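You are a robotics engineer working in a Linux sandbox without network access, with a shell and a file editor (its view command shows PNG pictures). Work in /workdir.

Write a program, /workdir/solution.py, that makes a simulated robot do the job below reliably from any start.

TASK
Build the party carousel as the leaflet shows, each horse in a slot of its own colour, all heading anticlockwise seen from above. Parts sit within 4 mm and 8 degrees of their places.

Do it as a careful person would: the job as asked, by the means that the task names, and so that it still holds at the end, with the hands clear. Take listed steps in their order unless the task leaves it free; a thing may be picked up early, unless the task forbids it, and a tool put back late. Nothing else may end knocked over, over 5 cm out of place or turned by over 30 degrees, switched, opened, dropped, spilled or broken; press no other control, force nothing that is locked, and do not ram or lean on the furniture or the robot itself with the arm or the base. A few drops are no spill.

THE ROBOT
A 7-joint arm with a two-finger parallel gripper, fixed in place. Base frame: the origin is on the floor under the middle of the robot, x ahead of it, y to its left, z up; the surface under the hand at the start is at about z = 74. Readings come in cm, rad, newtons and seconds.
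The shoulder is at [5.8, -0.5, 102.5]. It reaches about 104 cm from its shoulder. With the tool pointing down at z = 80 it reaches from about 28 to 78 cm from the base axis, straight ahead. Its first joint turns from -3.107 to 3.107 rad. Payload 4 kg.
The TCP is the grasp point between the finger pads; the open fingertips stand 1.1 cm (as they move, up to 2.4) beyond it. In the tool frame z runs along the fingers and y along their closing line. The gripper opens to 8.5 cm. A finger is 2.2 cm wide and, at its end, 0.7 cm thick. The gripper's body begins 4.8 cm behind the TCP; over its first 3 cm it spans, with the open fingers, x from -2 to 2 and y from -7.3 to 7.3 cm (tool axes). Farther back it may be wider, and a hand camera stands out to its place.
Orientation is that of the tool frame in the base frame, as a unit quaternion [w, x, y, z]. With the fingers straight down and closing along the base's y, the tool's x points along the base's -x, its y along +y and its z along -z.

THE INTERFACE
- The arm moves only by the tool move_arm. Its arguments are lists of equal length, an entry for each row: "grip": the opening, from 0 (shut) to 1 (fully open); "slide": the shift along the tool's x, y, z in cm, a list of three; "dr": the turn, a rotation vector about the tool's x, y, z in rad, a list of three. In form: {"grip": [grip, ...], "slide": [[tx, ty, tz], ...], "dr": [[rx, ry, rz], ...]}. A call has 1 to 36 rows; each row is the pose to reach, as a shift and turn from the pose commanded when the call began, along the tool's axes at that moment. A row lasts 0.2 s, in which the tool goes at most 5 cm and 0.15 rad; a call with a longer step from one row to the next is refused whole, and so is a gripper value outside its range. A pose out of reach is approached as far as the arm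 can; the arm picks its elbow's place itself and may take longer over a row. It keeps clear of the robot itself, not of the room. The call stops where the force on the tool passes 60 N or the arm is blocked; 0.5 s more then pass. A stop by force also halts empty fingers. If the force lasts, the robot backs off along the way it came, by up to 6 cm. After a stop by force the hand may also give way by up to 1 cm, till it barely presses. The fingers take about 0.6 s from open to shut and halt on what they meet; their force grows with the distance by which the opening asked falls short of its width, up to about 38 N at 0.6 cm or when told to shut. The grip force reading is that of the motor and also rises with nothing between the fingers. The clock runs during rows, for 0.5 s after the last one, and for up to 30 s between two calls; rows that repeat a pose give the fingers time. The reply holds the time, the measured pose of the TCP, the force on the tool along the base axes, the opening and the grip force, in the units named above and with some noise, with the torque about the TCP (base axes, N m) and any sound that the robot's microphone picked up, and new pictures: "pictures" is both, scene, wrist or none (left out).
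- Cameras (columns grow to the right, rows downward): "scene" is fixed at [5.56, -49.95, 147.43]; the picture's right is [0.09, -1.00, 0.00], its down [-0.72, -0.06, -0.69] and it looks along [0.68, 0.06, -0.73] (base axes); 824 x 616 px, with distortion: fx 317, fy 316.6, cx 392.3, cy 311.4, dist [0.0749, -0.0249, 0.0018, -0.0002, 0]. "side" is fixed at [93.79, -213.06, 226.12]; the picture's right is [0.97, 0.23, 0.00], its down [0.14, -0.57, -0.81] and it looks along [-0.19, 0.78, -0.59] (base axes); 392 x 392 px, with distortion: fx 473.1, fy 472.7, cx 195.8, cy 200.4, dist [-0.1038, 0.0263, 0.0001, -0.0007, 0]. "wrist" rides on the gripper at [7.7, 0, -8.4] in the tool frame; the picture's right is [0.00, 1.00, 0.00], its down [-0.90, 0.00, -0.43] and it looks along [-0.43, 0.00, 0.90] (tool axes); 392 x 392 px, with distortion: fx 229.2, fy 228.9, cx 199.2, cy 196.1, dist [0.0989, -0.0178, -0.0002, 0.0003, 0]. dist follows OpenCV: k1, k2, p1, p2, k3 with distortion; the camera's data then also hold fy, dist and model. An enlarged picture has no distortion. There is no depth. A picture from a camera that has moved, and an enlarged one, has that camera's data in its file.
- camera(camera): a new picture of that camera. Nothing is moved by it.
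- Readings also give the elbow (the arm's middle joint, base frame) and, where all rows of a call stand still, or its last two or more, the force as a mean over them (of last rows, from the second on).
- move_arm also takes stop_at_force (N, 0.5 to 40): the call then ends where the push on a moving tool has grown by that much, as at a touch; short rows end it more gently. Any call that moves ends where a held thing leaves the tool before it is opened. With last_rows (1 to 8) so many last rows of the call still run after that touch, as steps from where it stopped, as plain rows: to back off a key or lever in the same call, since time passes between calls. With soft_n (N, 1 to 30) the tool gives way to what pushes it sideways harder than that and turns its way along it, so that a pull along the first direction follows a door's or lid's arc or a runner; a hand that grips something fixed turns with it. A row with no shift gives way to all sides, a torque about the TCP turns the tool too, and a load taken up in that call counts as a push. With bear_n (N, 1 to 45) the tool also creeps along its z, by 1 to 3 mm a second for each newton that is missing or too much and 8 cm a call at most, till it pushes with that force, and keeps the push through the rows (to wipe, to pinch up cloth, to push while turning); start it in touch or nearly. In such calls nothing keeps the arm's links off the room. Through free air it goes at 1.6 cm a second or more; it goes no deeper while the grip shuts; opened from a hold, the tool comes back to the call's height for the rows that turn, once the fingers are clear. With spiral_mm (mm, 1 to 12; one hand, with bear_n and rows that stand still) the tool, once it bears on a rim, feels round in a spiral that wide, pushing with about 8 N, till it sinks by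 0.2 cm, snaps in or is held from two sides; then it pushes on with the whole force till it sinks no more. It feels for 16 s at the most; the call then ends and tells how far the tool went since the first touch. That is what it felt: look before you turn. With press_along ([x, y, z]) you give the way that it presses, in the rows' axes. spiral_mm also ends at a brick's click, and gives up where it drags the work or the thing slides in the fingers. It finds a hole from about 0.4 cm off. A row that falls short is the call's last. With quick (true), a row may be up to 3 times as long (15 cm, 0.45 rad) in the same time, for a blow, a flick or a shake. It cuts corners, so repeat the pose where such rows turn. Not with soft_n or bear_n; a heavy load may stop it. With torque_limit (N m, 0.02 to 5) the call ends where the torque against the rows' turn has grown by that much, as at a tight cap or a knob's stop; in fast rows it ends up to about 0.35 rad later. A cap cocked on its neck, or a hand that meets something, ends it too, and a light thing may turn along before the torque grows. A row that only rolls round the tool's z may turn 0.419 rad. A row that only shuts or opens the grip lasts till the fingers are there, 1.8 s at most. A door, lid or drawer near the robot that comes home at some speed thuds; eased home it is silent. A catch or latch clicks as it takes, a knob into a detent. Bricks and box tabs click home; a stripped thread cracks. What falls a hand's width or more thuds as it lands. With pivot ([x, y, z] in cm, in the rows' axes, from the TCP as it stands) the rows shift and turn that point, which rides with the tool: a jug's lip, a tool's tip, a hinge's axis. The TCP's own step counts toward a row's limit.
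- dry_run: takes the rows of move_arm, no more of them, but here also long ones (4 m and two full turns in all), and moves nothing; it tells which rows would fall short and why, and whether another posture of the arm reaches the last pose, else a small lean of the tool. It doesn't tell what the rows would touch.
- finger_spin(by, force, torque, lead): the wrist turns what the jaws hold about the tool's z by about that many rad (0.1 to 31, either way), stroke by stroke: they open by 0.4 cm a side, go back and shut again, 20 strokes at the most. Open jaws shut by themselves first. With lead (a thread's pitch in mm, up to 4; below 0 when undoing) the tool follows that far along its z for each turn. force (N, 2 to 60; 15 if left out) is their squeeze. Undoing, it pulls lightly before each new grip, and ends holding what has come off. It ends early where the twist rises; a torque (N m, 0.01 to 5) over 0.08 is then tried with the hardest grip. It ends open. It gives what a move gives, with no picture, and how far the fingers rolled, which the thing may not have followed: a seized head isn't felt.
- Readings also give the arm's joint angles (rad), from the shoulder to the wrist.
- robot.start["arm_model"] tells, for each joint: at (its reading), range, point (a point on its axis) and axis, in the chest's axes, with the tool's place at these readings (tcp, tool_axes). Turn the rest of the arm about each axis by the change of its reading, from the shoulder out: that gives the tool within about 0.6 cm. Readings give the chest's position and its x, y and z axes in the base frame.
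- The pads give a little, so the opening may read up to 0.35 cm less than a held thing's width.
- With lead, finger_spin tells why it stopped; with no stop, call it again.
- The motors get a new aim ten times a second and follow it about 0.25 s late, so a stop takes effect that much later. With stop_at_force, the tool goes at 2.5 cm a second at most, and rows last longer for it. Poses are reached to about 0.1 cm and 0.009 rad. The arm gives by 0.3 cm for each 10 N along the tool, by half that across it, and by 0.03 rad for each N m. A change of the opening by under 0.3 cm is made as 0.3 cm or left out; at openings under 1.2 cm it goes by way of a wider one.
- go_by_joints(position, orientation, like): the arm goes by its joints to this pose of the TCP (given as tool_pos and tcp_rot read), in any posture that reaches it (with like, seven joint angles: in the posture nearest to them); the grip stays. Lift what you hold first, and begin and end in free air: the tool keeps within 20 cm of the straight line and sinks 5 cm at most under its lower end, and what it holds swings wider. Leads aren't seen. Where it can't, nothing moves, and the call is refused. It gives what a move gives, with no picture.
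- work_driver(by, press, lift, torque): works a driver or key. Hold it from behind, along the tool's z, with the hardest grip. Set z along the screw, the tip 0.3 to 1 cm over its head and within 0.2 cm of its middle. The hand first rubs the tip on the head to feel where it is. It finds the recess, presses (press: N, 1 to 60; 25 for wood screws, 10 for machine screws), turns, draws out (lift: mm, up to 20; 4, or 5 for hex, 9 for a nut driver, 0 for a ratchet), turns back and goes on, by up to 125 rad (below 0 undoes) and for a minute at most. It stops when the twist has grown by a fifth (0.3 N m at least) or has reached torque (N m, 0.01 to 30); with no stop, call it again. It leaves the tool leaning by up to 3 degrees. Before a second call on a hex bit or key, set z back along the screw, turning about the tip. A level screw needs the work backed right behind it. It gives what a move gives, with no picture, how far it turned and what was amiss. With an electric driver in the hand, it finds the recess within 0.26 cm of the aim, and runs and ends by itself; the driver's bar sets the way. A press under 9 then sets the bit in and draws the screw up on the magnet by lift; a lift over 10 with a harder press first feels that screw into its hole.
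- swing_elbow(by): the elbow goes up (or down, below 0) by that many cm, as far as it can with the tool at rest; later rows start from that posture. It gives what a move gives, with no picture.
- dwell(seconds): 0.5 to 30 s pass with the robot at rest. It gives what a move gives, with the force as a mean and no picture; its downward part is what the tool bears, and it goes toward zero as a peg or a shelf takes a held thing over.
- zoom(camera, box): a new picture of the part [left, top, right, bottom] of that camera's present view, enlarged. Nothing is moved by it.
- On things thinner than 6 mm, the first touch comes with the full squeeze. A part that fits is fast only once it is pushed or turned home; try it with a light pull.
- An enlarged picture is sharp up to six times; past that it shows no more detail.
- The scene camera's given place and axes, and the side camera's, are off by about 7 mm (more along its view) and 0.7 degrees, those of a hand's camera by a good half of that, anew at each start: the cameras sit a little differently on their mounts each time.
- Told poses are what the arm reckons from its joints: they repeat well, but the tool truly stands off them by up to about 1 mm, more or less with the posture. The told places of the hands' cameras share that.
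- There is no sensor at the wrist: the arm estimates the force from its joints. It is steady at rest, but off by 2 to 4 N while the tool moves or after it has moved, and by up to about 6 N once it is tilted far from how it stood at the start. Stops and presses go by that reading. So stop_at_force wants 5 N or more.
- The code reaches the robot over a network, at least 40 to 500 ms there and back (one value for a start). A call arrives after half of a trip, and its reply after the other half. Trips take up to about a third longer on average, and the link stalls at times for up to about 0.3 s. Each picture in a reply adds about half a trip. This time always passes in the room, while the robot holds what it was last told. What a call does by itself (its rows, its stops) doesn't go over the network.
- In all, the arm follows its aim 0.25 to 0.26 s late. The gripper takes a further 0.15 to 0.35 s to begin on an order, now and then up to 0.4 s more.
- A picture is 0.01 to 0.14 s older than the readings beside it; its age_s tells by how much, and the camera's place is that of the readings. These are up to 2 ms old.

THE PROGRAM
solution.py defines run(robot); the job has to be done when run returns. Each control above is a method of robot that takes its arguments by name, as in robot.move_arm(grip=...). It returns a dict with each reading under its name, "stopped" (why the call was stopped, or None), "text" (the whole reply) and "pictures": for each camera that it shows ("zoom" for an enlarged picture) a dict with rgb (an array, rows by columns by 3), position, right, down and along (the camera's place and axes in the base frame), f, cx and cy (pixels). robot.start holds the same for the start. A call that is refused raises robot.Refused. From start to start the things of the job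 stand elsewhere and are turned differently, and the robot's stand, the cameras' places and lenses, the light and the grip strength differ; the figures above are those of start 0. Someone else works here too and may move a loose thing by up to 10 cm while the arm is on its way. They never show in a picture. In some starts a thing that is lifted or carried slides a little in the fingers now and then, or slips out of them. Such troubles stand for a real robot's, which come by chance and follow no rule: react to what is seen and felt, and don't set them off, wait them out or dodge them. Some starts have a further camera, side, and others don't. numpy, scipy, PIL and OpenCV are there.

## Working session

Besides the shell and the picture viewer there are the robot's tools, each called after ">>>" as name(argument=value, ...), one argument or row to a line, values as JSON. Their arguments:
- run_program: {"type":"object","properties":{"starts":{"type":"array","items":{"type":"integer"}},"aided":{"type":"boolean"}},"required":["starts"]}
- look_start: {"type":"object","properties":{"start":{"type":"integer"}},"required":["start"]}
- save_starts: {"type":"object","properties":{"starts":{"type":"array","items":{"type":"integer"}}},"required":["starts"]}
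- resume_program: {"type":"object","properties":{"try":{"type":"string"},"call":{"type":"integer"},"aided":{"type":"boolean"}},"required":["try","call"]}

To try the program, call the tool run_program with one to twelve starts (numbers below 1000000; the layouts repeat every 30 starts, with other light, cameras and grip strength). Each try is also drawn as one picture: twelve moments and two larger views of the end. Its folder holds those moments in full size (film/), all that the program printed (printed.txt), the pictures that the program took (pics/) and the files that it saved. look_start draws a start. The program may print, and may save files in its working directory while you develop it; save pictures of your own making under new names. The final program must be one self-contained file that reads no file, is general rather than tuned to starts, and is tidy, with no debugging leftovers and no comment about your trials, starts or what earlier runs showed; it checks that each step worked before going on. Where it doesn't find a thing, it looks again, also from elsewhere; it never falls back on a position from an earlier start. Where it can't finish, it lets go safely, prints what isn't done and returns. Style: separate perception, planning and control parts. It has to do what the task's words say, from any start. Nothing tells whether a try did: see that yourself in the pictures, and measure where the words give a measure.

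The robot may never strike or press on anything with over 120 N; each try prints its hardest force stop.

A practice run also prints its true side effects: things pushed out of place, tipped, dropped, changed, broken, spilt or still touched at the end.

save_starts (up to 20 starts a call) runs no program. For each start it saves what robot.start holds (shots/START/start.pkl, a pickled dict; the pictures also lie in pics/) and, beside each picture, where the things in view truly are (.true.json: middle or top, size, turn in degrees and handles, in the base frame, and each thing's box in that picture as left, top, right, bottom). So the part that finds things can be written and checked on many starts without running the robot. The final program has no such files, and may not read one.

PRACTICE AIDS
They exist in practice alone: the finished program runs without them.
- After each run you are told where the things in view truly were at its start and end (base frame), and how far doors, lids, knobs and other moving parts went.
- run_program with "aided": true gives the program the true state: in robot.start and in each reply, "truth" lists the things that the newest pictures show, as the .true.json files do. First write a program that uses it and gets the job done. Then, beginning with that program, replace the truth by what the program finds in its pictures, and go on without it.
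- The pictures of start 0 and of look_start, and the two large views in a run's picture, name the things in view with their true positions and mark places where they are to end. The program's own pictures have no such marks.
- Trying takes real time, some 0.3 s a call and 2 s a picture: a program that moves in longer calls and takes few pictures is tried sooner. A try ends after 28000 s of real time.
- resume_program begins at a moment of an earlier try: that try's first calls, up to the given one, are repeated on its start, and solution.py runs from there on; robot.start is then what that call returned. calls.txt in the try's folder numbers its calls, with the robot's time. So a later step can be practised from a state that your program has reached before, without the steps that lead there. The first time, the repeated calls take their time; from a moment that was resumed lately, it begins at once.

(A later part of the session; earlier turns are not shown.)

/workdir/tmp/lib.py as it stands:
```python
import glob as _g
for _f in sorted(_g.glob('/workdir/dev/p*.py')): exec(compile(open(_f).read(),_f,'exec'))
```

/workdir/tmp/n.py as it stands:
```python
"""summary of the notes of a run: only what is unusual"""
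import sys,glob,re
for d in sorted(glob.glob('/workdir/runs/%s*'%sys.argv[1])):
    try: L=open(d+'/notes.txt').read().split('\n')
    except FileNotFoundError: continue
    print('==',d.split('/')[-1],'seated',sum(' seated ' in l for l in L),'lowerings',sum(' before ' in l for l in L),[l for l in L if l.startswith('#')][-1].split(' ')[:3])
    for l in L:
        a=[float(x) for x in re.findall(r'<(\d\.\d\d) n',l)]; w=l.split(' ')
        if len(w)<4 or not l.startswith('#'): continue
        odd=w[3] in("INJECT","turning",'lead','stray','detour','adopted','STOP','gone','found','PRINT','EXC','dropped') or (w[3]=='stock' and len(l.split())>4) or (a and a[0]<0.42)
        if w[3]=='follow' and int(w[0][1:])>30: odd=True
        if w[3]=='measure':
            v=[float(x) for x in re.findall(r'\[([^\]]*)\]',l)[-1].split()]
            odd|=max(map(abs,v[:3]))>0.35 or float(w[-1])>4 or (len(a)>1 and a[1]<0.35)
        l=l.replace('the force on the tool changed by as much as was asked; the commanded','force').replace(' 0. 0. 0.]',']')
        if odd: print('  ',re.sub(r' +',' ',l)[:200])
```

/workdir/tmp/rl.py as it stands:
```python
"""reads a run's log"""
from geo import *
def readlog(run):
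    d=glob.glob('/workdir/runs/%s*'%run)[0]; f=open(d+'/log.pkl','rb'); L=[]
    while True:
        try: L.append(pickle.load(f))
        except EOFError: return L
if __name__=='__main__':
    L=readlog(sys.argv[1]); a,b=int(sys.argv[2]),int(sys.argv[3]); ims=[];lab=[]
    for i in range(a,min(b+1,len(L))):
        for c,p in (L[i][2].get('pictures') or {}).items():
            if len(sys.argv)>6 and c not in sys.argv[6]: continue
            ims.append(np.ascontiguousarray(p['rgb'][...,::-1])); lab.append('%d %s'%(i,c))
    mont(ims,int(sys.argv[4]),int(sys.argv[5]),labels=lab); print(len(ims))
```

```bash
cd /workdir && python3 tmp/n.py 028 | cut -c1-190
```

```text
== 028_start1 seated 16 lowerings 16 ['#417', 't797', 'c64']
   #194 t375 c29 STOP stopped in row 25: force po [-0.4 -0.1 1.5]
   #351 t655 c43 INJECT 2 30
   #351 t655 c43 dropped flag [ 63.92 -20.64 90.36][ -0.1 0. 111.2] 0.00
   #351 t655 c43 PRINT Setback: the flag slipped out of the fingers.
   #361 t673 c43 jar jar <0.00 n0 [0. 0. 0.]>
   #361 t673 c51 lead flag 0.59 [ 69.1 -22.01 74.86][-52.2 81.3 -61.9]
   #371 t700 c57 stray flag 0.64 [ 69.13 -21.99 74.83][-52.1 81.4 -61.8]
   #371 t700 c57 found flag [ 69.13 -21.99 74.9 ][-53.3 80.5 -63.3]
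   #400 t767 c61 turning flag [44.54 10.33 98.22][ -0. 0.1 -138.4]
   #417 t797 c64 PRINT The carousel is built.
== 028_start12 seated 14 lowerings 14 ['#721', 't1395', 'c251']
   #365 t602 c43 INJECT 10 30
   #365 t602 c43 dropped flag [ 86.04 0.32 102.17][ 0.2 -0.1 -90.5] 0.00
   #365 t602 c43 PRINT Setback: the flag slipped out of the fingers.
   #375 t620 c48 lead flag 0.16 [ 76.97 -31.68 74. ][ -0. -0. -140.9]
   #385 t642 c52 stray flag 0.11 [ 3.08 42.21 74. ][ 0. 0. 86.1]
   #395 t662 c59 lead flag 0.16 [ 57.58 -12.65 74. ][ -0. -0. -122.]
   #405 t684 c68 stray flag 0.19 [55.44 1.75 74.8 ][-82.8 -52. 70.4]
   #415 t709 c73 lead flag 0.12 [ 3.06 42.13 74. ][ -0. -0. -103.]
   #425 t728 c80 lead flag 0.18 [52.97 -8.5 75.03][-37.1 99.2 -82. ]
   #435 t751 c83 lead flag 0.10 [ 3.11 42.14 74. ][ 0. 0. -8.9]
   #445 t769 c91 lead flag 0.23 [ 55.46 -11.24 74.89][-39.2 95.1 -81.7]
   #455 t795 c99 stray flag 0.20 [52.52 1.55 75.08][53.4 84.5 63.4]
   #465 t820 c107 lead flag 0.16 [44.6 31.99 99.47][134.4 12.3 12.8]
   #475 t842 c110 lead flag 0.14 [ 3.51 41.63 74. ][ -0. -0. -141.3]
   #485 t860 c115 lead flag 0.15 [ 57.6 -12.72 74. ][ -0. -0. -170.]
   #495 t880 c120 lead flag 0.14 [48.22 22.39 75.67][ 96.4 7.5 -63.5]
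   #505 t899 c123 lead flag 0.01 [54.63 12.66 95.21][ -0.1 0. 117.1]
   #505 t899 c123 found flag
   #561 t1016 c148 lead flag 0.27 [46.49 28.69 96.16][-36.2 -22. 14.5]
   #571 t1040 c156 stray flag 0.21 [125.63 21.97 74. ][ -0. -0. -112.]
   #581 t1063 c163 lead flag 0.26 [42.34 30.9 99.46][133.6 26.4 48.6]
   #591 t1086 c169 stray flag 0.20 [126.89 20.58 74. ][ 0. 0. 76.7]
   #601 t1108 c176 lead flag 0.22 [126.42 21.01 74. ][ 0. 0. 76.5]
   #606 t1127 c182 stray flag 0.15 [125.37 21.83 74.86][73.8 51.7 27. ]
   #616 t1146 c189 lead flag 0.14 [127.55 19.48 74.88][-91.2 -17.2 38.8]
   #626 t1168 c194 lead flag 0.35 [52.9 19.15 81.47][-30.3 -20.7 20.6]
   #636 t1187 c205 stray flag 0.25 [53.14 19.3 81.6 ][-28.4 -23.8 19.6]
   #646 t1214 c210 lead flag 0.21 [126.38 21. 74. ][ 0. 0. 58.4]
   #653 t1233 c216 stray flag 0.15 [125.15 22.4 74.89][77. 47.3 25. ]
   #663 t1255 c221 lead flag 0.16 [126.41 20.96 74. ][ 0. 0. 76.1]
   #673 t1276 c226 lead flag 0.24 [125.62 22. 74. ][ -0. -0. -93.8]
   #680 t1295 c232 stray flag 0.15 [128. 19.93 74.86][-89.3 -29.5 49.4]
   #690 t1315 c239 lead flag 0.18 [128. 19.94 74.87][-89.7 -28.3 50.8]
   #700 t1338 c243 lead flag 0.14 [ 3.08 42.05 74. ][ 0. 0. 104.7]
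   #710 t1359 c246 lead flag 0.17 [127.55 19.49 74.9 ][-91.1 -15.3 39.1]
   #720 t1382 c251 lead flag 0.17 [127.19 19.95 74.9 ][-91. -16.8 40.5]
   #720 t1382 c251 found flag
   #720 t1382 c251 PRINT Giving up: no flag is to be found.
   #721 t1395 c251 PRINT Not done: flag on the canopy.
== 028_start17 seated 14 lowerings 14 ['#567', 't1397', 'c440']
   #346 t630 c57 INJECT 11 30
   #346 t630 c57 dropped flag [ 45.54 -1.95 101.54][65.6 19.6 6.1] 0.00
   #346 t630 c57 PRINT Setback: the flag slipped out of the fingers.
   #356 t646 c68 lead flag 0.77 [36.78 -1.81 74.92][-70.2 -81.4 99.5]
   #366 t674 c77 stray flag 0.80 [36.77 -1.81 74.93][-70. -81.8 99.5]
   #366 t674 c77 found flag [36.77 -1.81 74.9 ][-69.3 -82.7 98.3]
   #366 t674 c97 PRINT Setback: no flag can be taken.
   #376 t720 c107 lead flag 0.81 [36.76 -1.83 74.95][-70.1 -81.7 99.2]
   #386 t747 c117 stray flag 0.82 [36.77 -1.81 74.93][-69.8 -81.8 99.6]
   #386 t747 c117 found flag [36.77 -1.81 74.9 ][-69.3 -82.8 98.3]
   #386 t747 c138 PRINT Setback: no flag can be taken.
   #396 t793 c145 lead flag 0.80 [36.76 -1.83 74.96][-70. -81.7 99.5]
   #406 t819 c153 stray flag 0.82 [36.77 -1.82 74.93][-70. -81.7 99.5]
   #406 t819 c153 found flag [36.77 -1.82 74.9 ][-69.3 -82.7 98.3]
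   #406 t819 c171 PRINT Setback: no flag can be taken.
   #416 t861 c179 lead flag 0.81 [36.76 -1.84 74.96][-70.3 -81.7 99.2]
   #426 t886 c184 stray flag 0.79 [36.77 -1.82 74.93][-70. -81.7 99.5]
   #426 t886 c184 found flag [36.77 -1.82 74.9 ][-69.3 -82.7 98.3]
   #426 t886 c202 PRINT Setback: no flag can be taken.
   #436 t926 c210 lead flag 0.83 [36.76 -1.84 74.97][-70.3 -81.6 99.5]
   #446 t951 c217 stray flag 0.82 [36.77 -1.83 74.94][-70. -81.7 99.6]
   #446 t951 c217 found flag [36.77 -1.83 74.9 ][-69.4 -82.7 98.2]
   #446 t951 c234 PRINT Setback: no flag can be taken.
   #456 t992 c242 lead flag 0.82 [36.76 -1.84 74.96][-70.3 -81.6 99.4]
   #466 t1017 c249 stray flag 0.83 [36.77 -1.81 74.93][-70.1 -81.8 99.5]
   #466 t1017 c249 found flag [36.77 -1.81 74.9 ][-69.3 -82.7 98.3]
   #466 t1017 c266 PRINT Setback: no flag can be taken.
   #476 t1057 c275 lead flag 0.81 [36.77 -1.83 74.95][-70.2 -81.6 99.4]
   #486 t1084 c282 stray flag 0.83 [36.77 -1.81 74.93][-70. -81.8 99.5]
   #486 t1084 c282 found flag [36.77 -1.81 74.9 ][-69.3 -82.7 98.3]
   #486 t1084 c301 PRINT Setback: no flag can be taken.
   #496 t1126 c310 lead flag 0.81 [36.76 -1.84 74.96][-70.3 -81.5 99.5]
   #506 t1152 c317 stray flag 0.82 [36.77 -1.82 74.93][-70.1 -81.7 99.5]
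   #506 t1152 c317 found flag [36.77 -1.82 74.9 ][-69.4 -82.7 98.2]
   #506 t1152 c335 PRINT Setback: no flag can be taken.
   #516 t1194 c344 lead flag 0.82 [36.76 -1.84 74.97][-70.4 -81.7 99.1]
   #526 t1220 c353 stray flag 0.83 [36.78 -1.81 74.92][-70.1 -81.7 99.5]
   #526 t1220 c353 found flag [36.78 -1.81 74.9 ][-69.4 -82.7 98.2]
   #526 t1220 c372 PRINT Setback: no flag can be taken.
   #536 t1265 c379 lead flag 0.83 [36.77 -1.83 74.95][-70.4 -81.6 99.5]
   #546 t1289 c387 stray flag 0.82 [36.76 -1.83 74.95][-70. -81.7 99.6]
   #546 t1289 c387 found flag [36.76 -1.83 74.9 ][-69.3 -82.7 98.3]
   #546 t1289 c406 PRINT Setback: no flag can be taken.
   #556 t1332 c413 lead flag 0.81 [36.76 -1.84 74.96][-70.2 -81.6 99.3]
   #566 t1357 c420 stray flag 0.78 [36.77 -1.83 74.94][-70.2 -81.6 99.6]
   #566 t1357 c420 found flag [36.77 -1.83 74.9 ][-69.4 -82.7 98.2]
   #566 t1357 c440 PRINT Setback: no flag can be taken.
   #566 t1357 c440 PRINT Giving up: too many setbacks in one step.
   #567 t1397 c440 PRINT Not done: flag on the canopy.
== 028_start22 seated 14 lowerings 14 ['#578', 't1286', 'c405']
   #357 t570 c43 INJECT 10 25
   #357 t570 c43 dropped flag [ 63.8 24.97 101.84][-0.1 -0.1 -1.6] 0.00
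   #357 t570 c43 PRINT Setback: the flag slipped out of the fingers.
   #367 t587 c54 lead flag 0.78 [67.25 26.99 74.3 ][ 74.1 -31.4 -73.1]
   #377 t614 c62 stray flag 0.72 [67.19 27.01 74.45][ 62.3 -43.3 -55.8]
   #377 t614 c62 found flag [67.19 27.01 74.45][ 62.3 -43.3 -55.8]
   #377 t614 c78 PRINT Setback: no flag can be taken.
   #387 t653 c90 lead flag 0.80 [67.21 27.04 74.48][ 78.3 -30.9 -72. ]
   #397 t682 c100 stray flag 0.74 [67.17 27.06 74.57][ 78.5 -30.2 -73.2]
   #397 t682 c100 found flag [67.17 27.06 74.57][ 78.5 -30.2 -73.2]
   #397 t682 c117 PRINT Setback: no flag can be taken.
   #407 t724 c129 lead flag 0.78 [67.19 27.01 74.44][ 62.4 -43.3 -55.7]
   #417 t752 c138 stray flag 0.77 [67.21 27. 74.41][ 71.3 -33.4 -71.5]
   #417 t752 c138 found flag [67.21 27. 74.41][ 71.3 -33.4 -71.5]
   #417 t752 c153 PRINT Setback: no flag can be taken.
   #427 t791 c162 lead flag 0.78 [67.2 27.08 74.54][ 81. -32.2 -67.3]
   #437 t816 c171 stray flag 0.70 [67.17 27.06 74.58][ 78.5 -30. -73.6]
   #437 t816 c171 found flag [67.17 27.06 74.58][ 78.5 -30. -73.6]
   #437 t816 c184 PRINT Setback: no flag can be taken.
   #447 t853 c193 lead flag 0.79 [67.19 27.07 74.53][ 80.5 -31.9 -68.3]
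   #457 t878 c203 stray flag 0.72 [67.22 27. 74.39][ 70.8 -33.9 -70.9]
   #457 t878 c203 found flag [67.22 27. 74.39][ 70.8 -33.9 -70.9]
   #457 t878 c215 PRINT Setback: no flag can be taken.
   #467 t914 c225 lead flag 0.78 [67.2 27. 74.38][ 63.5 -41.1 -58.9]
   #477 t941 c232 stray flag 0.73 [67.19 27.02 74.44][ 63.1 -42.5 -56.9]
   #477 t941 c232 found flag [67.19 27.02 74.44][ 63.1 -42.5 -56.9]
   #477 t941 c245 PRINT Setback: no flag can be taken.
   #487 t976 c256 lead flag 0.78 [67.18 27. 74.44][ 62.8 -42.3 -57.4]
   #497 t1003 c261 stray flag 0.77 [67.2 27.01 74.42][ 71.9 -32.6 -72.7]
   #497 t1003 c261 found flag [67.2 27.01 74.42][ 71.9 -32.6 -72.7]
   #497 t1003 c274 PRINT Setback: no flag can be taken.
   #507 t1037 c284 lead flag 0.79 [67.18 27.01 74.42][ 63.3 -41.5 -58.2]
   #517 t1063 c293 stray flag 0.76 [67.2 27. 74.42][ 70.9 -33.7 -71.2]
   #517 t1063 c293 found flag [67.2 27. 74.42][ 70.9 -33.7 -71.2]
   #517 t1063 c308 PRINT Setback: no flag can be taken.
   #527 t1102 c318 lead flag 0.80 [67.2 27.07 74.53][ 80.6 -32. -68. ]
   #537 t1128 c326 stray flag 0.72 [67.2 27.02 74.44][ 63.2 -42.4 -56.8]
   #537 t1128 c326 found flag [67.2 27.02 74.44][ 63.2 -42.4 -56.8]
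   #537 t1128 c340 PRINT Setback: no flag can be taken.
   #547 t1164 c351 lead flag 0.82 [67.21 27.05 74.5 ][ 78.7 -30.8 -71.7]
   #557 t1192 c360 stray flag 0.73 [67.18 27. 74.47][ 78.2 -22.4 -87.7]
   #557 t1192 c360 found flag [67.18 27. 74.47][ 78.2 -22.4 -87.7]
   #557 t1192 c376 PRINT Setback: no flag can be taken.
   #567 t1232 c386 lead flag 0.78 [67.2 26.99 74.41][ 62.3 -43.3 -55.6]
   #577 t1259 c393 stray flag 0.75 [67.21 27. 74.41][ 71.1 -33.9 -70.9]
   #577 t1259 c393 found flag [67.21 27. 74.41][ 71.1 -33.9 -70.9]
   #577 t1259 c405 PRINT Setback: no flag can be taken.
   #577 t1259 c405 PRINT Giving up: too many setbacks in one step.
   #578 t1286 c405 PRINT Not done: flag on the canopy.
== 028_start25 seated 4 lowerings 5 ['#547', 't1698', 'c819']
   #72 t148 c22 STOP stopped in row 16: the held thing left the tool; the commanded pose is now the measured on [-1.1 0.3 -0.4]
   #72 t148 c22 dropped blue horse [36.56 35.62 88.46][ -0.2 -0.1 -101.6] 0.00
   #72 t148 c22 PRINT Setback: the blue horse slipped out of the fingers.
   #82 t164 c36 lead blue horse 0.54 [38.27 33.18 79.92][ 12.5 127.3 -59.7]
   #92 t192 c49 stray blue horse 0.61 [38.26 33.18 79.89][ 12.4 127.2 -59.9]
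   #92 t192 c49 found blue horse [26.41 43.99 74.99][ 0. 0. -40.4] [38.26 33.18 79.89][ 12.4 127.2 -59.9]
   #105 t270 c85 PRINT Setback: the fingers did not close properly on the blue horse.
   #115 t288 c98 lead blue horse 0.52 [38.84 31.65 80.27][-11.2 122.3 -37.1]
   #125 t316 c112 stray blue horse 0.53 [38.84 31.65 80.25][-11.2 122.2 -37. ]
   #125 t316 c112 found blue horse [26.41 43.99 74.99][ 0. 0. -40.4] [38.84 31.65 80.25][-11.2 122.2 -37. ]
   #133 t368 c155 detour blue horse True None 0.61 0.54
   #135 t375 c155 STOP stopped in row 10: force po [-2.1 -0.2 1.6]
   #137 t379 c155 PRINT Setback: the blue horse first had to be put where it can be taken.
   #147 t396 c167 lead blue horse 0.88 [56.61 37.12 74.34][-57.8 84.3 -84.6]
   #157 t427 c180 stray blue horse 0.79 [56.63 37.11 74.33][-58.1 84.6 -84.5]
   #157 t427 c180 found blue horse [26.41 43.99 74.99][ 0. 0. -40.4] [56.63 37.11 74.32][-58. 84.5 -84.5]
   #166 t456 c183 detour blue horse False None 0.74 0.00
   #177 t470 c184 PRINT Setback: the blue horse first had to be put where it can be taken.
   #190 t492 c185 measure blue horse <0.63 n281 [-0. -0.1 -0.06 -1.95 -0.17 -0.13]> <0.62 n265 [-0.07 -0.1 0. 0. 0. 0.04]> [-0. -0.39 0.06] 1.96
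   #201 t507 c185 inspect green horse <0.38 n165 [ 0.32 0.32 -0. -0.19 0.21 1.42]>
   #221 t536 c187 inspect pink horse <0.05 n180 [ 0.11 0.13 -0. -0.22 0.26 10.83]>
   #222 t536 c192 PRINT Setback: the pink horse was not where it had been.
   #222 t536 c192 found rack [31.45 35.97 74. ][ 0. 0. 140.8]
   #222 t536 c192 found blue horse [50.44 26.22 75.68][ -0.7 0.8 -165.7] [26.51 44.15 75. ][ 0. 0. 140.8]
   #222 t536 c192 found green horse [45.19 21.11 75.68][ -0.1 0. -105.8] [36.4 27.8 75. ][ 0. 0. -39.2]
   #254 t657 c259 found pink horse [57.6 24.3 75.76][ 0.2 -0.4 134. ] [40.45 32.76 75. ][ 0. 0. -39.2]
   #256 t663 c259 inspect pink horse <0.31 n159 [ 0.36 0.3 -0. -0.33 0.32 1.06]>
   #257 t663 c264 PRINT Setback: the pink horse was not where it had been.
   #257 t663 c264 found rack [31.45 35.97 74. ][ 0. 0. 140.8]
   #257 t663 c264 found green horse [45.19 21.11 75.68][ -0.1 0. -105.8] [36.4 27.8 75. ][ 0. 0. -39.2]
   #257 t663 c264 found blue horse [50.44 26.22 75.68][ -0.7 0.8 -165.7] [26.49 44.14 75. ][ 0. 0. 140.8]
   #289 t787 c334 found pink horse [57.6 24.3 75.76][ 0.2 -0.4 134. ] [40.44 32.77 75. ][ 0. 0. -39.2]
   #291 t792 c334 inspect pink horse <0.30 n166 [ 0.38 0.3 -0. -0.26 0.19 1.66]>
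   #292 t792 c338 PRINT Setback: the pink horse was not where it had been.
   #292 t792 c338 found rack [31.44 35.98 74. ][ 0. 0. 140.8]
   #292 t792 c338 found green horse [45.19 21.11 75.68][ -0.1 0. -105.8] [36.39 27.81 75. ][ 0. 0. -39.2]
   #292 t792 c338 found blue horse [50.44 26.22 75.68][ -0.7 0.8 -165.7] [26.49 44.15 75. ][ 0. 0. -39.2]
   #321 t893 c388 found pink horse [57.6 24.3 75.76][ 0.2 -0.4 134. ] [40.44 32.77 75. ][ 0. 0. -39.2]
   #323 t899 c388 inspect pink horse <0.29 n161 [ 0.36 0.29 -0. -0.39 0.38 0.81]>
   #324 t899 c392 PRINT Setback: the pink horse was not where it had been.
   #324 t899 c392 found rack [31.45 35.98 74. ][ 0. 0. 140.8]
   #324 t899 c392 found green horse [45.19 21.11 75.68][ -0.1 0. -105.8] [36.4 27.82 75. ][ 0. 0. -39.2]
   #324 t899 c392 found blue horse [50.44 26.22 75.68][ -0.7 0.8 -165.7] [26.49 44.15 75. ][ 0. 0. 140.8]
   #353 t999 c441 found pink horse [57.6 24.3 75.76][ 0.2 -0.4 134. ] [40.44 32.78 75. ][ 0. 0. -39.2]
   #355 t1005 c441 inspect pink horse <0.29 n167 [ 0.34 0.28 -0. -0.48 0.36 0.84]>
   #356 t1005 c448 PRINT Setback: the pink horse was not where it had been.
   #356 t1005 c448 found rack [31.42 35.98 74. ][ 0. 0. 140.9]
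   #356 t1005 c448 found green horse [45.19 21.11 75.68][ -0.1 0. -105.8] [36.38 27.82 75. ][ 0. 0. -39.1]
   #359 t1018 c452 found blue horse [50.44 26.22 75.68][ -0.7 0.8 -165.7] [26.46 44.15 75. ][ 0. 0. 140.9]
   #388 t1121 c509 found pink horse [57.6 24.3 75.76][ 0.2 -0.4 134. ] [40.42 32.79 75. ][ 0. 0. -39.1]
   #390 t1128 c509 inspect pink horse <0.29 n159 [ 0.37 0.31 -0. -0.29 0.41 0.85]>
   #391 t1128 c516 PRINT Setback: the pink horse was not where it had been.
   #391 t1128 c516 found rack [31.45 35.98 74. ][ 0. 0. 140.8]
   #391 t1128 c516 found green horse [45.19 21.11 75.68][ -0.1 0. -105.8] [36.39 27.81 75. ][ 0. 0. -39.2]
   #400 t1167 c542 found blue horse [50.44 26.22 75.68][ -0.7 0.8 -165.7] [26.5 44.15 75. ][ 0. 0. 140.8]
   #406 t1190 c547 found pink horse [57.6 24.3 75.76][ 0.2 -0.4 134. ] [40.44 32.77 75. ][ 0. 0. -39.2]
   #408 t1194 c547 inspect pink horse <0.28 n159 [ 0.37 0.25 -0. -0.28 0.31 0.54]>
   #409 t1194 c556 PRINT Setback: the pink horse was not where it had been.
   #409 t1194 c556 found rack [31.47 35.97 74. ][ 0. 0. 140.7]
   #409 t1194 c556 found green horse [45.19 21.11 75.68][ -0.1 0. -105.8] [36.41 27.79 75. ][ 0. 0. -39.3]
   #412 t1209 c561 found blue horse [50.44 26.22 75.68][ -0.7 0.8 -165.7] [26.53 44.14 75. ][ 0. 0. 140.7]
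   #441 t1308 c612 found pink horse [57.6 24.3 75.76][ 0.2 -0.4 134. ] [40.46 32.75 75. ][ 0. 0. -39.3]
   #443 t1314 c612 inspect pink horse <0.31 n165 [ 0.38 0.33 -0. -0.29 0.13 1.34]>
   #444 t1314 c617 PRINT Setback: the pink horse was not where it had been.
   #444 t1314 c617 found rack [31.45 36. 74. ][ 0. 0. 140.8]
   #444 t1314 c617 found green horse [45.19 21.11 75.68][ -0.1 0. -105.8] [36.4 27.83 75. ][ 0. 0. -39.2]
   #444 t1314 c617 found blue horse [50.44 26.22 75.68][ -0.7 0.8 -165.7] [26.49 44.17 75. ][ 0. 0. -39.2]
   #473 t1427 c679 found pink horse [57.6 24.3 75.76][ 0.2 -0.4 134. ] [40.45 32.79 75. ][ 0. 0. -39.2]
   #475 t1434 c679 inspect pink horse <0.29 n160 [ 0.33 0.25 -0. -0.51 0.38 0.72]>
   #476 t1434 c684 PRINT Setback: the pink horse was not where it had been.
   #476 t1434 c684 found rack [31.44 36. 74. ][ 0. 0. 140.7]
   #476 t1434 c684 found green horse [45.19 21.11 75.68][ -0.1 0. -105.8] [36.38 27.83 75. ][ 0. 0. -39.3]
   #476 t1434 c684 found blue horse [50.44 26.22 75.68][ -0.7 0.8 -165.7] [26.5 44.18 75. ][ 0. 0. -39.3]
   #505 t1543 c742 found pink horse [57.6 24.3 75.76][ 0.2 -0.4 134. ] [40.43 32.78 75. ][ 0. 0. -39.3]
   #508 t1552 c743 inspect pink horse <0.29 n165 [ 0.38 0.29 -0. -0.34 0.41 0.78]>
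   #509 t1552 c748 PRINT Setback: the pink horse was not where it had been.
   #509 t1552 c748 found rack [31.47 36.01 74. ][ 0. 0. 140.8]
   #509 t1552 c748 found green horse [45.19 21.11 75.68][ -0.1 0. -105.8] [36.43 27.85 75. ][ 0. 0. -39.2]
   #509 t1552 c748 found blue horse [50.44 26.22 75.68][ -0.7 0.8 -165.7] [26.52 44.18 75. ][ 0. 0. -39.2]
   #515 t1573 c754 found pink horse [57.6 24.3 75.76][ 0.2 -0.4 134. ] [40.47 32.81 75. ][ 0. 0. -39.2]
   #517 t1578 c754 inspect pink horse <0.30 n160 [ 0.33 0.25 -0. -0.43 0.31 1.04]>
   #518 t1578 c760 PRINT Setback: the pink horse was not where it had been.
   #518 t1578 c760 found rack [31.46 36.01 74. ][ 0. 0. 140.7]
   #518 t1578 c760 found green horse [45.19 21.11 75.68][ -0.1 0. -105.8] [36.4 27.83 75. ][ 0. 0. -39.3]
   #518 t1578 c760 found blue horse [50.44 26.22 75.68][ -0.7 0.8 -165.7] [26.53 44.19 75. ][ 0. 0. -39.3]
   #543 t1670 c810 found pink horse [57.6 24.3 75.76][ 0.2 -0.4 134. ] [40.45 32.78 75. ][ 0. 0. -39.3]
   #545 t1678 c811 inspect pink horse <0.26 n167 [ 0.33 0.32 -0. -0.24 0.33 1.44]>
   #546 t1678 c819 PRINT Setback: the pink horse was not where it had been.
   #546 t1678 c819 PRINT Giving up: too many setbacks in one step.
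   #547 t1698 c819 PRINT Not done: pink horse on the base, blue horse on the base, green horse on the base, deck on the column, jar on the deck, jar on the deck, jar on the deck, jar on the 
== 028_start8 seated 15 lowerings 15 ['#409', 't790', 'c62']
   #363 t677 c43 INJECT 8 26
   #363 t677 c43 dropped flag [ 75.83 -9.1 101.93][-0. -0.1 -5.8] 0.00
   #363 t677 c43 PRINT Setback: the flag slipped out of the fingers.
   #373 t696 c52 lead flag 0.87 [71.85 -5.76 74.94][-85.7 -50.2 73.9]
   #383 t725 c58 stray flag 0.90 [71.86 -5.75 74.94][-85.8 -50. 74. ]
   #383 t725 c58 found flag [71.86 -5.75 74.9 ][-84.2 -51.6 72.2]
   #409 t790 c62 PRINT The carousel is built.
```

View /workdir/runs/028_start25/film.png

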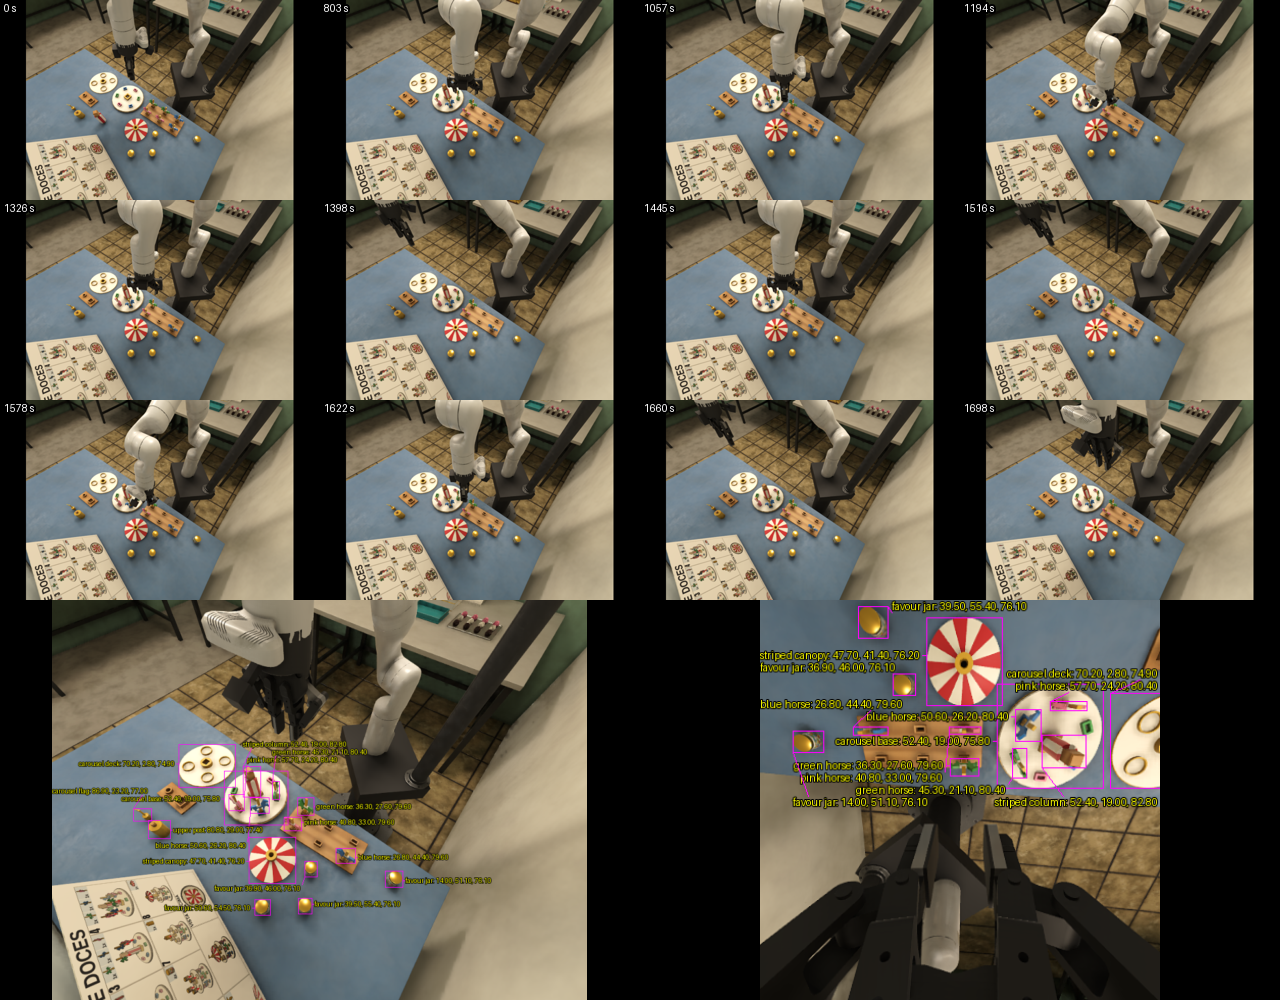

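```bash
cd /workdir && cat tmp/replay.py; cat dev/p3_camera.py; ls runs/028_start25/*.pkl
```

```text
"""replays a log with the code as it is; dumps the state before each measure"""
from rl import *
import lib,copy,os
KN={k.name:k for k in STOCK}
class End(BaseException): pass
class Replay:
    class Refused(Exception): pass
    def __init__(s,L): s.L=L; s.start=L[0][2]; s.n=0
    def __getattr__(s,name):
        def call(**kw):
            s.n+=1
            if s.n>=len(s.L) or s.L[s.n][0]!=name: raise End('%d %s'%(s.n,name))
            return s.L[s.n][2]
        return call
def snap(B):
    W=B.tabletop; ix=lambda t:None if t is None or t not in W.things else W.things.index(t)
    return dict(things=[(t.kind.name,t.pose.copy(),ix(t.support)) for t in W.things],edge=W.edge.points[W.edge.vertices],held=ix(B.held),
      grasp=B.grasp and (B.grasp.tool.copy(),tuple(B.grasp.hold),B.grasp.opening),origin=B.origin,aim=B.arm.aim.copy(),grip=B.arm.grip,n=B.arm.robot.n,
      mounts={k:(m.twist.copy(),m.white) for k,m in B.cameras.mounts.items()})
def restore(L,S):
    R=Replay(L); B=Builder(R); R.n=S['n']; W=B.tabletop
    W.things=[Thing(KN[n],p) for n,p,_ in S['things']]
    for t,(_,_,i) in zip(W.things,S['things']): t.support=None if i is None else W.things[i]
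    W.edge=ConvexHull(S['edge']); B.held=None if S['held'] is None else W.things[S['held']]
    if S['grasp']: B.grasp=Grasp(S['grasp'][0],Hold(*S['grasp'][1]),S['grasp'][2],0)
    B.origin=S['origin']; B.arm.aim=S['aim']; B.arm.grip=S['grip']; B.arm.reading=[l[2] for l in L[:R.n+1] if 'tool_pos' in l[2]][-1]
    for k,(t,w) in S['mounts'].items(): B.cameras.mounts[k].twist[:]=t; B.cameras.mounts[k].white=w
    return B
if __name__=='__main__':
  lib.NOTE=lambda *a:0; lib.print=lambda *a:0; m0=Builder.measure; t0=Builder.take
  for run in sys.argv[1:]:
    L=readlog(run); D=[]
    def measure(s,support,slack,*a):
        D.append(dict(snap(s),what='measure',support=None if support is None else s.tabletop.things.index(support),slack=slack)); return m0(s,support,slack,*a)
    Builder.measure=measure
    try: lib.run(Replay(L))
    except (End,Setback) as e: print(run,'ended',e)
    pickle.dump(D,open('/workdir/tmp/states_%s.pkl'%run,'wb')); print(run,len(D),flush=True)

# =============================================================================
# Perception: cameras, colours and the fitting of shapes to pictures
# =============================================================================

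# For each colour: its hue, the spread of that hue and the range of its saturation.
HUES = {TABLE: (216, 24, 0.18, 0.60), BLUE: (215, 16, 0.44, 1.5), GOLD: (44, 8, 0.30, 1.5),
        WOOD: (29, 7, 0.25, 0.80), RED: (354, 10, 0.50, 1.5), PINK: (332, 12, 0.19, 0.66),
        GREEN: (130, 28, 0.20, 1.5)}

# How a camera may render cream: as most do, warmer or cooler.
CASTS = [(1.08, 1.0, 0.88), (1.23, 1.0, 0.79), (0.96, 1.0, 0.98)]


def likeness(rgb, white):
    """How much each pixel looks like each colour, from 0 to 1, along a new last axis."""
    balanced = (rgb / np.array(white, np.float32)).astype(np.float32).reshape(-1, 1, 3)
    hue, saturation, value = cv2.cvtColor(balanced, cv2.COLOR_RGB2HSV).reshape(-1, 3).T

    def rise(x, at, width):
        return np.clip((x - at) / width + 0.5, 0, 1)

    like = np.zeros((len(hue), ANY + 1), np.float32)
    lit = rise(value, 22, 20)
    for colour, (middle, spread, least, most) in HUES.items():
        like[:, colour] = (np.exp(-0.5 * (wrap(hue - middle, 360) / spread) ** 2) * lit
                           * rise(saturation, least, 0.14) * rise(-saturation, -most, 0.14))
    glaring = rise(rgb.reshape(-1, 3).min(1), 205, 30)
    like[:, TABLE] *= 1 - glaring
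    like[:, CREAM] = np.maximum(rise(-saturation, -0.2, 0.16) * rise(value, 55, 40), glaring)
    like[:, DARK] = rise(-value, -60, 40) * rise(-saturation, -0.4, 0.3)
    like[:, MOTLEY] = 1 - like[:, TABLE]
    like[:, ANY] = 1
    return like.reshape(*rgb.shape[:-1], -1)


class Mount:
    """By how much a camera truly sits off its told place, in its own axes, and how it renders cream."""

    def __init__(self, spread):
        self.twist = np.zeros(6)
        self.spread = np.array(spread, float)
        self.white = CASTS[0]

    def balance(self, views, base_pose):
        """Takes the camera's colour cast from the base's top and from the table round it."""
        tints = []
        for ring, own in ((circle(4.5, 1.8), (1, 1, 1)), (circle(13, 0), (0.8, 1, 1.29))):
            points, samples = apply(base_pose, ring), []
            for view in views:
                pixels = view.project(points)
                samples += list(view.rgb[view.index(pixels[view.shows(pixels) & ~view.blocked(points)])])
            if len(samples) > 12:
                tints.append(np.median([rgb / max(rgb[1], 1) for rgb in samples], axis=0) / own)
        if tints:
            self.white = tuple(np.clip(np.mean(tints, axis=0), (0.88, 1, 0.68), (1.36, 1, 1.08)))


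class View:
    """A picture with the camera that took it and the robot's links, as balls, at that moment."""

    def __init__(self, picture, mount, links=np.zeros((0, 4))):
        self.rgb = np.asarray(picture["rgb"], np.float32)
        self.size = np.array(self.rgb.shape[1::-1])
        axes = np.array([picture["right"], picture["down"], picture["along"]], float).T
        self.told = frame(picture["position"], Rotation.from_matrix(axes).as_matrix())
        self.focal = np.array([picture["f"], picture.get("fy", picture["f"])], float)
        self.middle = np.array([picture["cx"], picture["cy"]], float) - 0.5
        self.distortion = np.array(picture.get("dist", np.zeros(5)), float)
        self.mount = mount
        self.links = links[np.linalg.norm(links[:, :3] - self.told[:3, 3], axis=1) > links[:, 3] + 2]
        self._colours = {}

    @property
    def pose(self):
        return self.told @ frame(self.mount.twist[:3], turn(self.mount.twist[3:]))

    @property
    def colours(self):
        white = self.mount.white
        if white not in self._colours:
            self._colours = {white: likeness(cv2.GaussianBlur(self.rgb, (0, 0), 0.6), white)}
        return self._colours[white]

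    def loosen(self, spread):
        """Gives the view a mount of its own, so that a fit may shift its camera by about that much. Gives the mount."""
        white, self.told = self.mount.white, self.pose
        self.mount = Mount([spread] * 3 + [1e-4] * 3)
        self.mount.white = white
        return self.mount

    def project(self, points):
        """The pixels of points; far outside the picture for those that the lens can't show."""
        local = apply(inverse(self.pose), points)
        flat = local[..., :2] / np.maximum(local[..., 2:], 1e-3)
        x, y = np.moveaxis(np.clip(flat, -3, 3), -1, 0)
        k1, k2, p1, p2, k3 = self.distortion
        r2 = x * x + y * y
        radial = np.where(r2 < 3.2, 1 + r2 * (k1 + r2 * (k2 + r2 * k3)), 9)
        bent = np.stack([x * radial + 2 * p1 * x * y + p2 * (r2 + 2 * x * x),
                         y * radial + 2 * p2 * x * y + p1 * (r2 + 2 * y * y)], -1)
        return bent * self.focal + self.middle

    def shows(self, pixels, border=2):
        return ((pixels >= border) & (pixels <= self.size - 1 - border)).all(-1)

    def on_level(self, pixels, z):
        """Where the pixels' rays meet the level z."""
        flat = ((np.asarray(pixels, float) - self.middle) / self.focal).reshape(-1, 1, 2)
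        flat = cv2.undistortPoints(flat, np.eye(3), self.distortion).reshape(-1, 2)
        pose = self.pose
        rays = np.c_[flat, np.ones(len(flat))] @ pose[:3, :3].T
        return pose[:3, 3] + rays * ((z - pose[2, 3]) / np.minimum(rays[:, 2], -1e-3))[:, None]

    def blocked(self, points):
        """Which points lie behind the robot's own links."""
        eye = self.pose[:3, 3]
        rays, balls = (points - eye).astype(np.float32), (self.links[:, :3] - eye).astype(np.float32)
        along = unit(rays).astype(np.float32) @ balls.T
        grazing = np.sqrt((balls ** 2).sum(1) - self.links[:, 3] ** 2).astype(np.float32)
        return ((along > grazing) & (along < np.linalg.norm(rays, axis=1, keepdims=True))).any(1)

    def pixel_size(self, points):
        return np.linalg.norm(points - self.told[:3, 3], axis=-1) / self.focal[0]

    def index(self, pixels):
        """The rows and columns nearest to pixels."""
        return tuple(np.clip(np.rint(pixels[..., k]), 0, self.size[k] - 1).astype(int) for k in (1, 0))


def cast(eye, points, bodies):
    """For rays from the eye through the points: the share of the way to the first hit, and its colour."""
    rays = (points - eye).astype(np.float32)
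    directions = unit(rays)
    nearness, colours = np.zeros(len(rays)), np.full(len(rays), ANY)
    for mesh, pose in bodies:
        centre = apply(pose, mesh.centre) - eye
        reach = np.linalg.norm(centre)
        near = np.arange(len(rays))
        if reach > mesh.radius:
            near = near[directions @ centre > np.sqrt(reach ** 2 - mesh.radius ** 2)]
        if not len(near):
            continue
        corners = apply(pose, mesh.triangles) - eye
        duals = np.cross(np.roll(corners, -1, 1), np.roll(corners, -2, 1))
        volume = (duals[:, 0] * corners[:, 0]).sum(1)
        facing = volume < -1e-9
        if not facing.any():
            continue
        duals = (duals[facing] / volume[facing, None, None]).astype(np.float32)
        a, b, c = (rays[near] @ duals[:, k].T for k in range(3))
        hits = np.where(np.minimum(np.minimum(a, b), c) >= -1e-5, a + b + c, 0)
        first = hits.argmax(1)
        hit = hits[np.arange(len(near)), first]
        nearer = hit > nearness[near]
        nearness[near[nearer]] = hit[nearer]
        colours[near[nearer]] = mesh.colours[facing][first[nearer]]
    return 1 / np.maximum(nearness, 1e-9), colours


Outline = namedtuple("Outline", "points across left right")


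def outline(view, mesh, pose, others, count=300, apart=0.0):
    """Points on a body's edges that the view shows, in the body's frame, with the colours on their sides.

    across leads from each point to where its right colour lies, at least `apart` off.
    """
    eye = view.pose[:3, 3]
    local_eye = apply(inverse(pose), eye)
    facing = ((local_eye - mesh.triangles[:, 0]) * mesh.normals).sum(1)[mesh.sides] > 0
    edges = mesh.edges[(mesh.sharp & facing.any(1)) | (facing[:, 0] != facing[:, 1])]
    ends = view.project(apply(pose, edges))
    edges = edges[(ends.max(1) > 0).all(1) & (ends.min(1) < view.size).all(1)]
    lengths = np.linalg.norm(np.diff(unit(edges - local_eye), axis=1)[:, 0], axis=1)
    total = np.cumsum(np.r_[0, lengths])
    count = int(min(count, total[-1] * view.focal[0] / 2))
    at = (np.arange(count) + 0.5) / max(count, 1) * total[-1]
    index = np.searchsorted(total, at) - 1
    start, along = edges[index, 0], edges[index, 1] - edges[index, 0]
    points = start + along * ((at - total[index]) / lengths[index])[:, None]
    world = apply(pose, points)
    across = unit(np.cross(along, points - local_eye)) * np.maximum(1.8 * view.pixel_size(world), apart)[:, None]
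    probes = np.concatenate([world, apply(pose, points - across), apply(pose, points + across)])
    share, colours = cast(eye, probes, [(mesh, pose), *others])
    share, (_, left, right) = share.reshape(3, -1), colours.reshape(3, -1)
    seen = ((1 - share[0]) * np.linalg.norm(world - eye, axis=1) < 0.05) & view.shows(view.project(world))
    seen[seen] = ~view.blocked(probes.reshape(3, -1, 3)[:, seen].reshape(-1, 3)).reshape(3, -1).any(0)
    return Outline(points[seen], across[seen], left[seen], right[seen])


def side_likeness(like, own, opposite):
    """How well colours suit a side; where the side's colour is unknown, it has to differ from the opposite one."""
    rows = np.arange(len(own))
    return np.where((own == ANY)[:, None], 1 - like[rows, :, opposite], like[rows, :, own])


Matches = namedtuple("Matches", "points pixels normals weights colours")


def match_edges(view, line, pose, reach):
    """Seeks each outline point's edge in the picture, up to `reach` cm across it."""
    world = apply(pose, line.points)
    pixels = view.project(world)
    ahead = view.project(apply(pose, line.points + line.across)) - pixels
    along = np.cross(line.across @ pose[:3, :3].T, unit(world - view.pose[:3, 3]))
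    normals = unit((view.project(world + along) - pixels) @ [[0, 1], [-1, 0]])
    normals *= np.sign((normals * ahead).sum(1, keepdims=True))
    span = max(reach / np.median(view.pixel_size(world)), 2.5)
    step = max(1.0, span / 14)
    offsets = np.arange(-np.ceil(span / step) - 3, np.ceil(span / step) + 4) * step
    spots = (pixels[:, None] + normals[:, None] * offsets[:, None]).astype(np.float32)
    image = cv2.GaussianBlur(view.rgb, (0, 0), 0.6 * step)
    profile = cv2.remap(image, spots, None, cv2.INTER_LINEAR, borderMode=cv2.BORDER_REPLICATE)
    like = likeness(profile, view.mount.white)
    left = side_likeness(like, line.left, line.right)
    right = side_likeness(like, line.right, line.left)
    suits = np.maximum(left[:, :-6], left[:, 1:-5]) * np.maximum(right[:, 5:-1], right[:, 6:])
    slope = np.linalg.norm(profile[:, 2:] - profile[:, :-2], axis=2)[:, 1:-1]
    before, here, after = slope[:, :-2], slope[:, 1:-1], slope[:, 2:]
    peak = (here >= before) & (here > after) & (here > 7)
    score = peak * here / (here + 25) * (0.08 + suits) * np.exp(-0.5 * (offsets[3:-3] / span) ** 2)
    rows, best = np.arange(len(pixels)), score.argmax(1)
    before, here, after = before[rows, best], here[rows, best], after[rows, best]
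    offset = offsets[3:-3][best] + step * 0.5 * (after - before) / np.maximum(2 * here - before - after, 1e-6)
    weights = score[rows, best] * np.where(line.left != line.right, 1, 0.4)
    return Matches(line.points, pixels + normals * offset[:, None], normals, weights, np.c_[line.left, line.right])


def misfit(view, matches, pose):
    return ((view.project(apply(pose, matches.points)) - matches.pixels) * matches.normals).sum(1)


def spreads(shift=(0, 0, 0), tilt=0.0, spin=0.0):
    """Twists, one a row, by which a pose may be off: shifts along x, y, z, tilts and a spin about z."""
    twists = np.diag([*shift, tilt, tilt, spin]).astype(float)
    return twists[twists.any(1)]


class Guess:
    """A body's pose as it is being fitted. It may move along `freedoms`, each row a likely amount."""

    def __init__(self, mesh, pose, freedoms, about=None):
        self.mesh, self.start, self.freedoms = mesh, pose, np.reshape(freedoms, (-1, 6))
        self.about = apply(pose, mesh.centre) if about is None else about
        self.amounts = np.zeros(len(self.freedoms))
        self.agreement, self.count = 0.0, 0

    @property
    def pose(self):
        return nudged(self.start, self.amounts @ self.freedoms, self.about)

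    def judge(self, findings):
        """Notes how many edge points were sought and, colour by colour alike, what share was found."""
        found, colours = [np.zeros(0, bool)], [np.zeros((0, 2), int)]
        for view, matches, size in findings:
            telling = matches.colours[:, 0] != matches.colours[:, 1]
            close = np.abs(misfit(view, matches, self.pose)) < max(1.0, 0.05 / size)
            found.append((close & (matches.weights > 0.15))[telling])
            colours.append(matches.colours[telling])
        found, colours = np.concatenate(found), np.concatenate(colours)
        groups = [found[(colours == colour).any(1)] for colour in np.unique(self.mesh.colours)]
        weights = np.array([min(len(group), 20) for group in groups])
        self.count = len(found)
        shares = [group.mean() if len(group) else 0 for group in groups]
        self.agreement = weights @ shares / max(weights.sum(), 12)


def fit(views, guesses, others, reaches=(0.5, 0.25, 0.1, 0.04), mounts=(), count=300):
    """Moves the guesses, and the given camera mounts, till their edges lie on those of the pictures."""
    unknowns = [(guess.amounts, np.ones(len(guess.amounts))) for guess in guesses]
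    unknowns += [(mount.twist, mount.spread) for mount in mounts]
    bounds = np.cumsum([0] + [len(values) for values, _ in unknowns])
    pairs = []
    for reach in reaches:
        pairs = []
        for view, (k, guess) in itertools.product(views, enumerate(guesses)):
            rest = others + [(other.mesh, other.pose) for other in guesses if other is not guess]
            line = outline(view, guess.mesh, guess.pose, rest, count)
            if len(line.points) >= 6:
                size = np.median(view.pixel_size(apply(guess.pose, line.points)))
                moving = [k] + [len(guesses) + m for m, mount in enumerate(mounts) if mount is view.mount]
                pairs.append((view, guess, match_edges(view, line, guess.pose, reach), size, moving))
        for share in (0.8, 0.4, 0.25):
            normal = np.eye(bounds[-1])
            pull = -np.concatenate([values / scale for values, scale in unknowns])
            for view, guess, matches, size, moving in pairs:
                errors = misfit(view, matches, guess.pose)
                jacobian = np.zeros((len(errors), bounds[-1]))
                for k in moving:
                    values, scale = unknowns[k]
                    for i in range(len(values)):
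                        values[i] += 1e-3 * scale[i]
                        jacobian[:, bounds[k] + i] = (misfit(view, matches, guess.pose) - errors) * 1e3
                        values[i] -= 1e-3 * scale[i]
                width = max(share * reach / size, 0.7)
                weights = matches.weights / (1 + (errors / width) ** 2) ** 2 / (1 + (0.03 / size) ** 2)
                normal += jacobian.T @ (jacobian * weights[:, None])
                pull -= jacobian.T @ (errors * weights)
            step = np.linalg.solve(normal, pull)
            for k, (values, scale) in enumerate(unknowns):
                values += step[bounds[k]:bounds[k + 1]] * scale
    for guess in guesses:
        guess.judge([(view, matches, size) for view, owner, matches, size, _ in pairs if owner is guess])
runs/028_start25/log.pkl
runs/028_start25/state_105_setback.pkl
runs/028_start25/state_137_setback.pkl
runs/028_start25/state_177_setback.pkl
runs/028_start25/state_222_setback.pkl
runs/028_start25/state_257_setback.pkl
runs/028_start25/state_292_setback.pkl
runs/028_start25/state_324_setback.pkl
runs/028_start25/state_356_setback.pkl
runs/028_start25/state_391_setback.pkl
runs/028_start25/state_409_setback.pkl
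runs/028_start25/state_444_setback.pkl
runs/028_start25/state_476_setback.pkl
runs/028_start25/state_509_setback.pkl
runs/028_start25/state_518_setback.pkl
runs/028_start25/state_546_setback.pkl
runs/028_start25/state_72_setback.pkl
```

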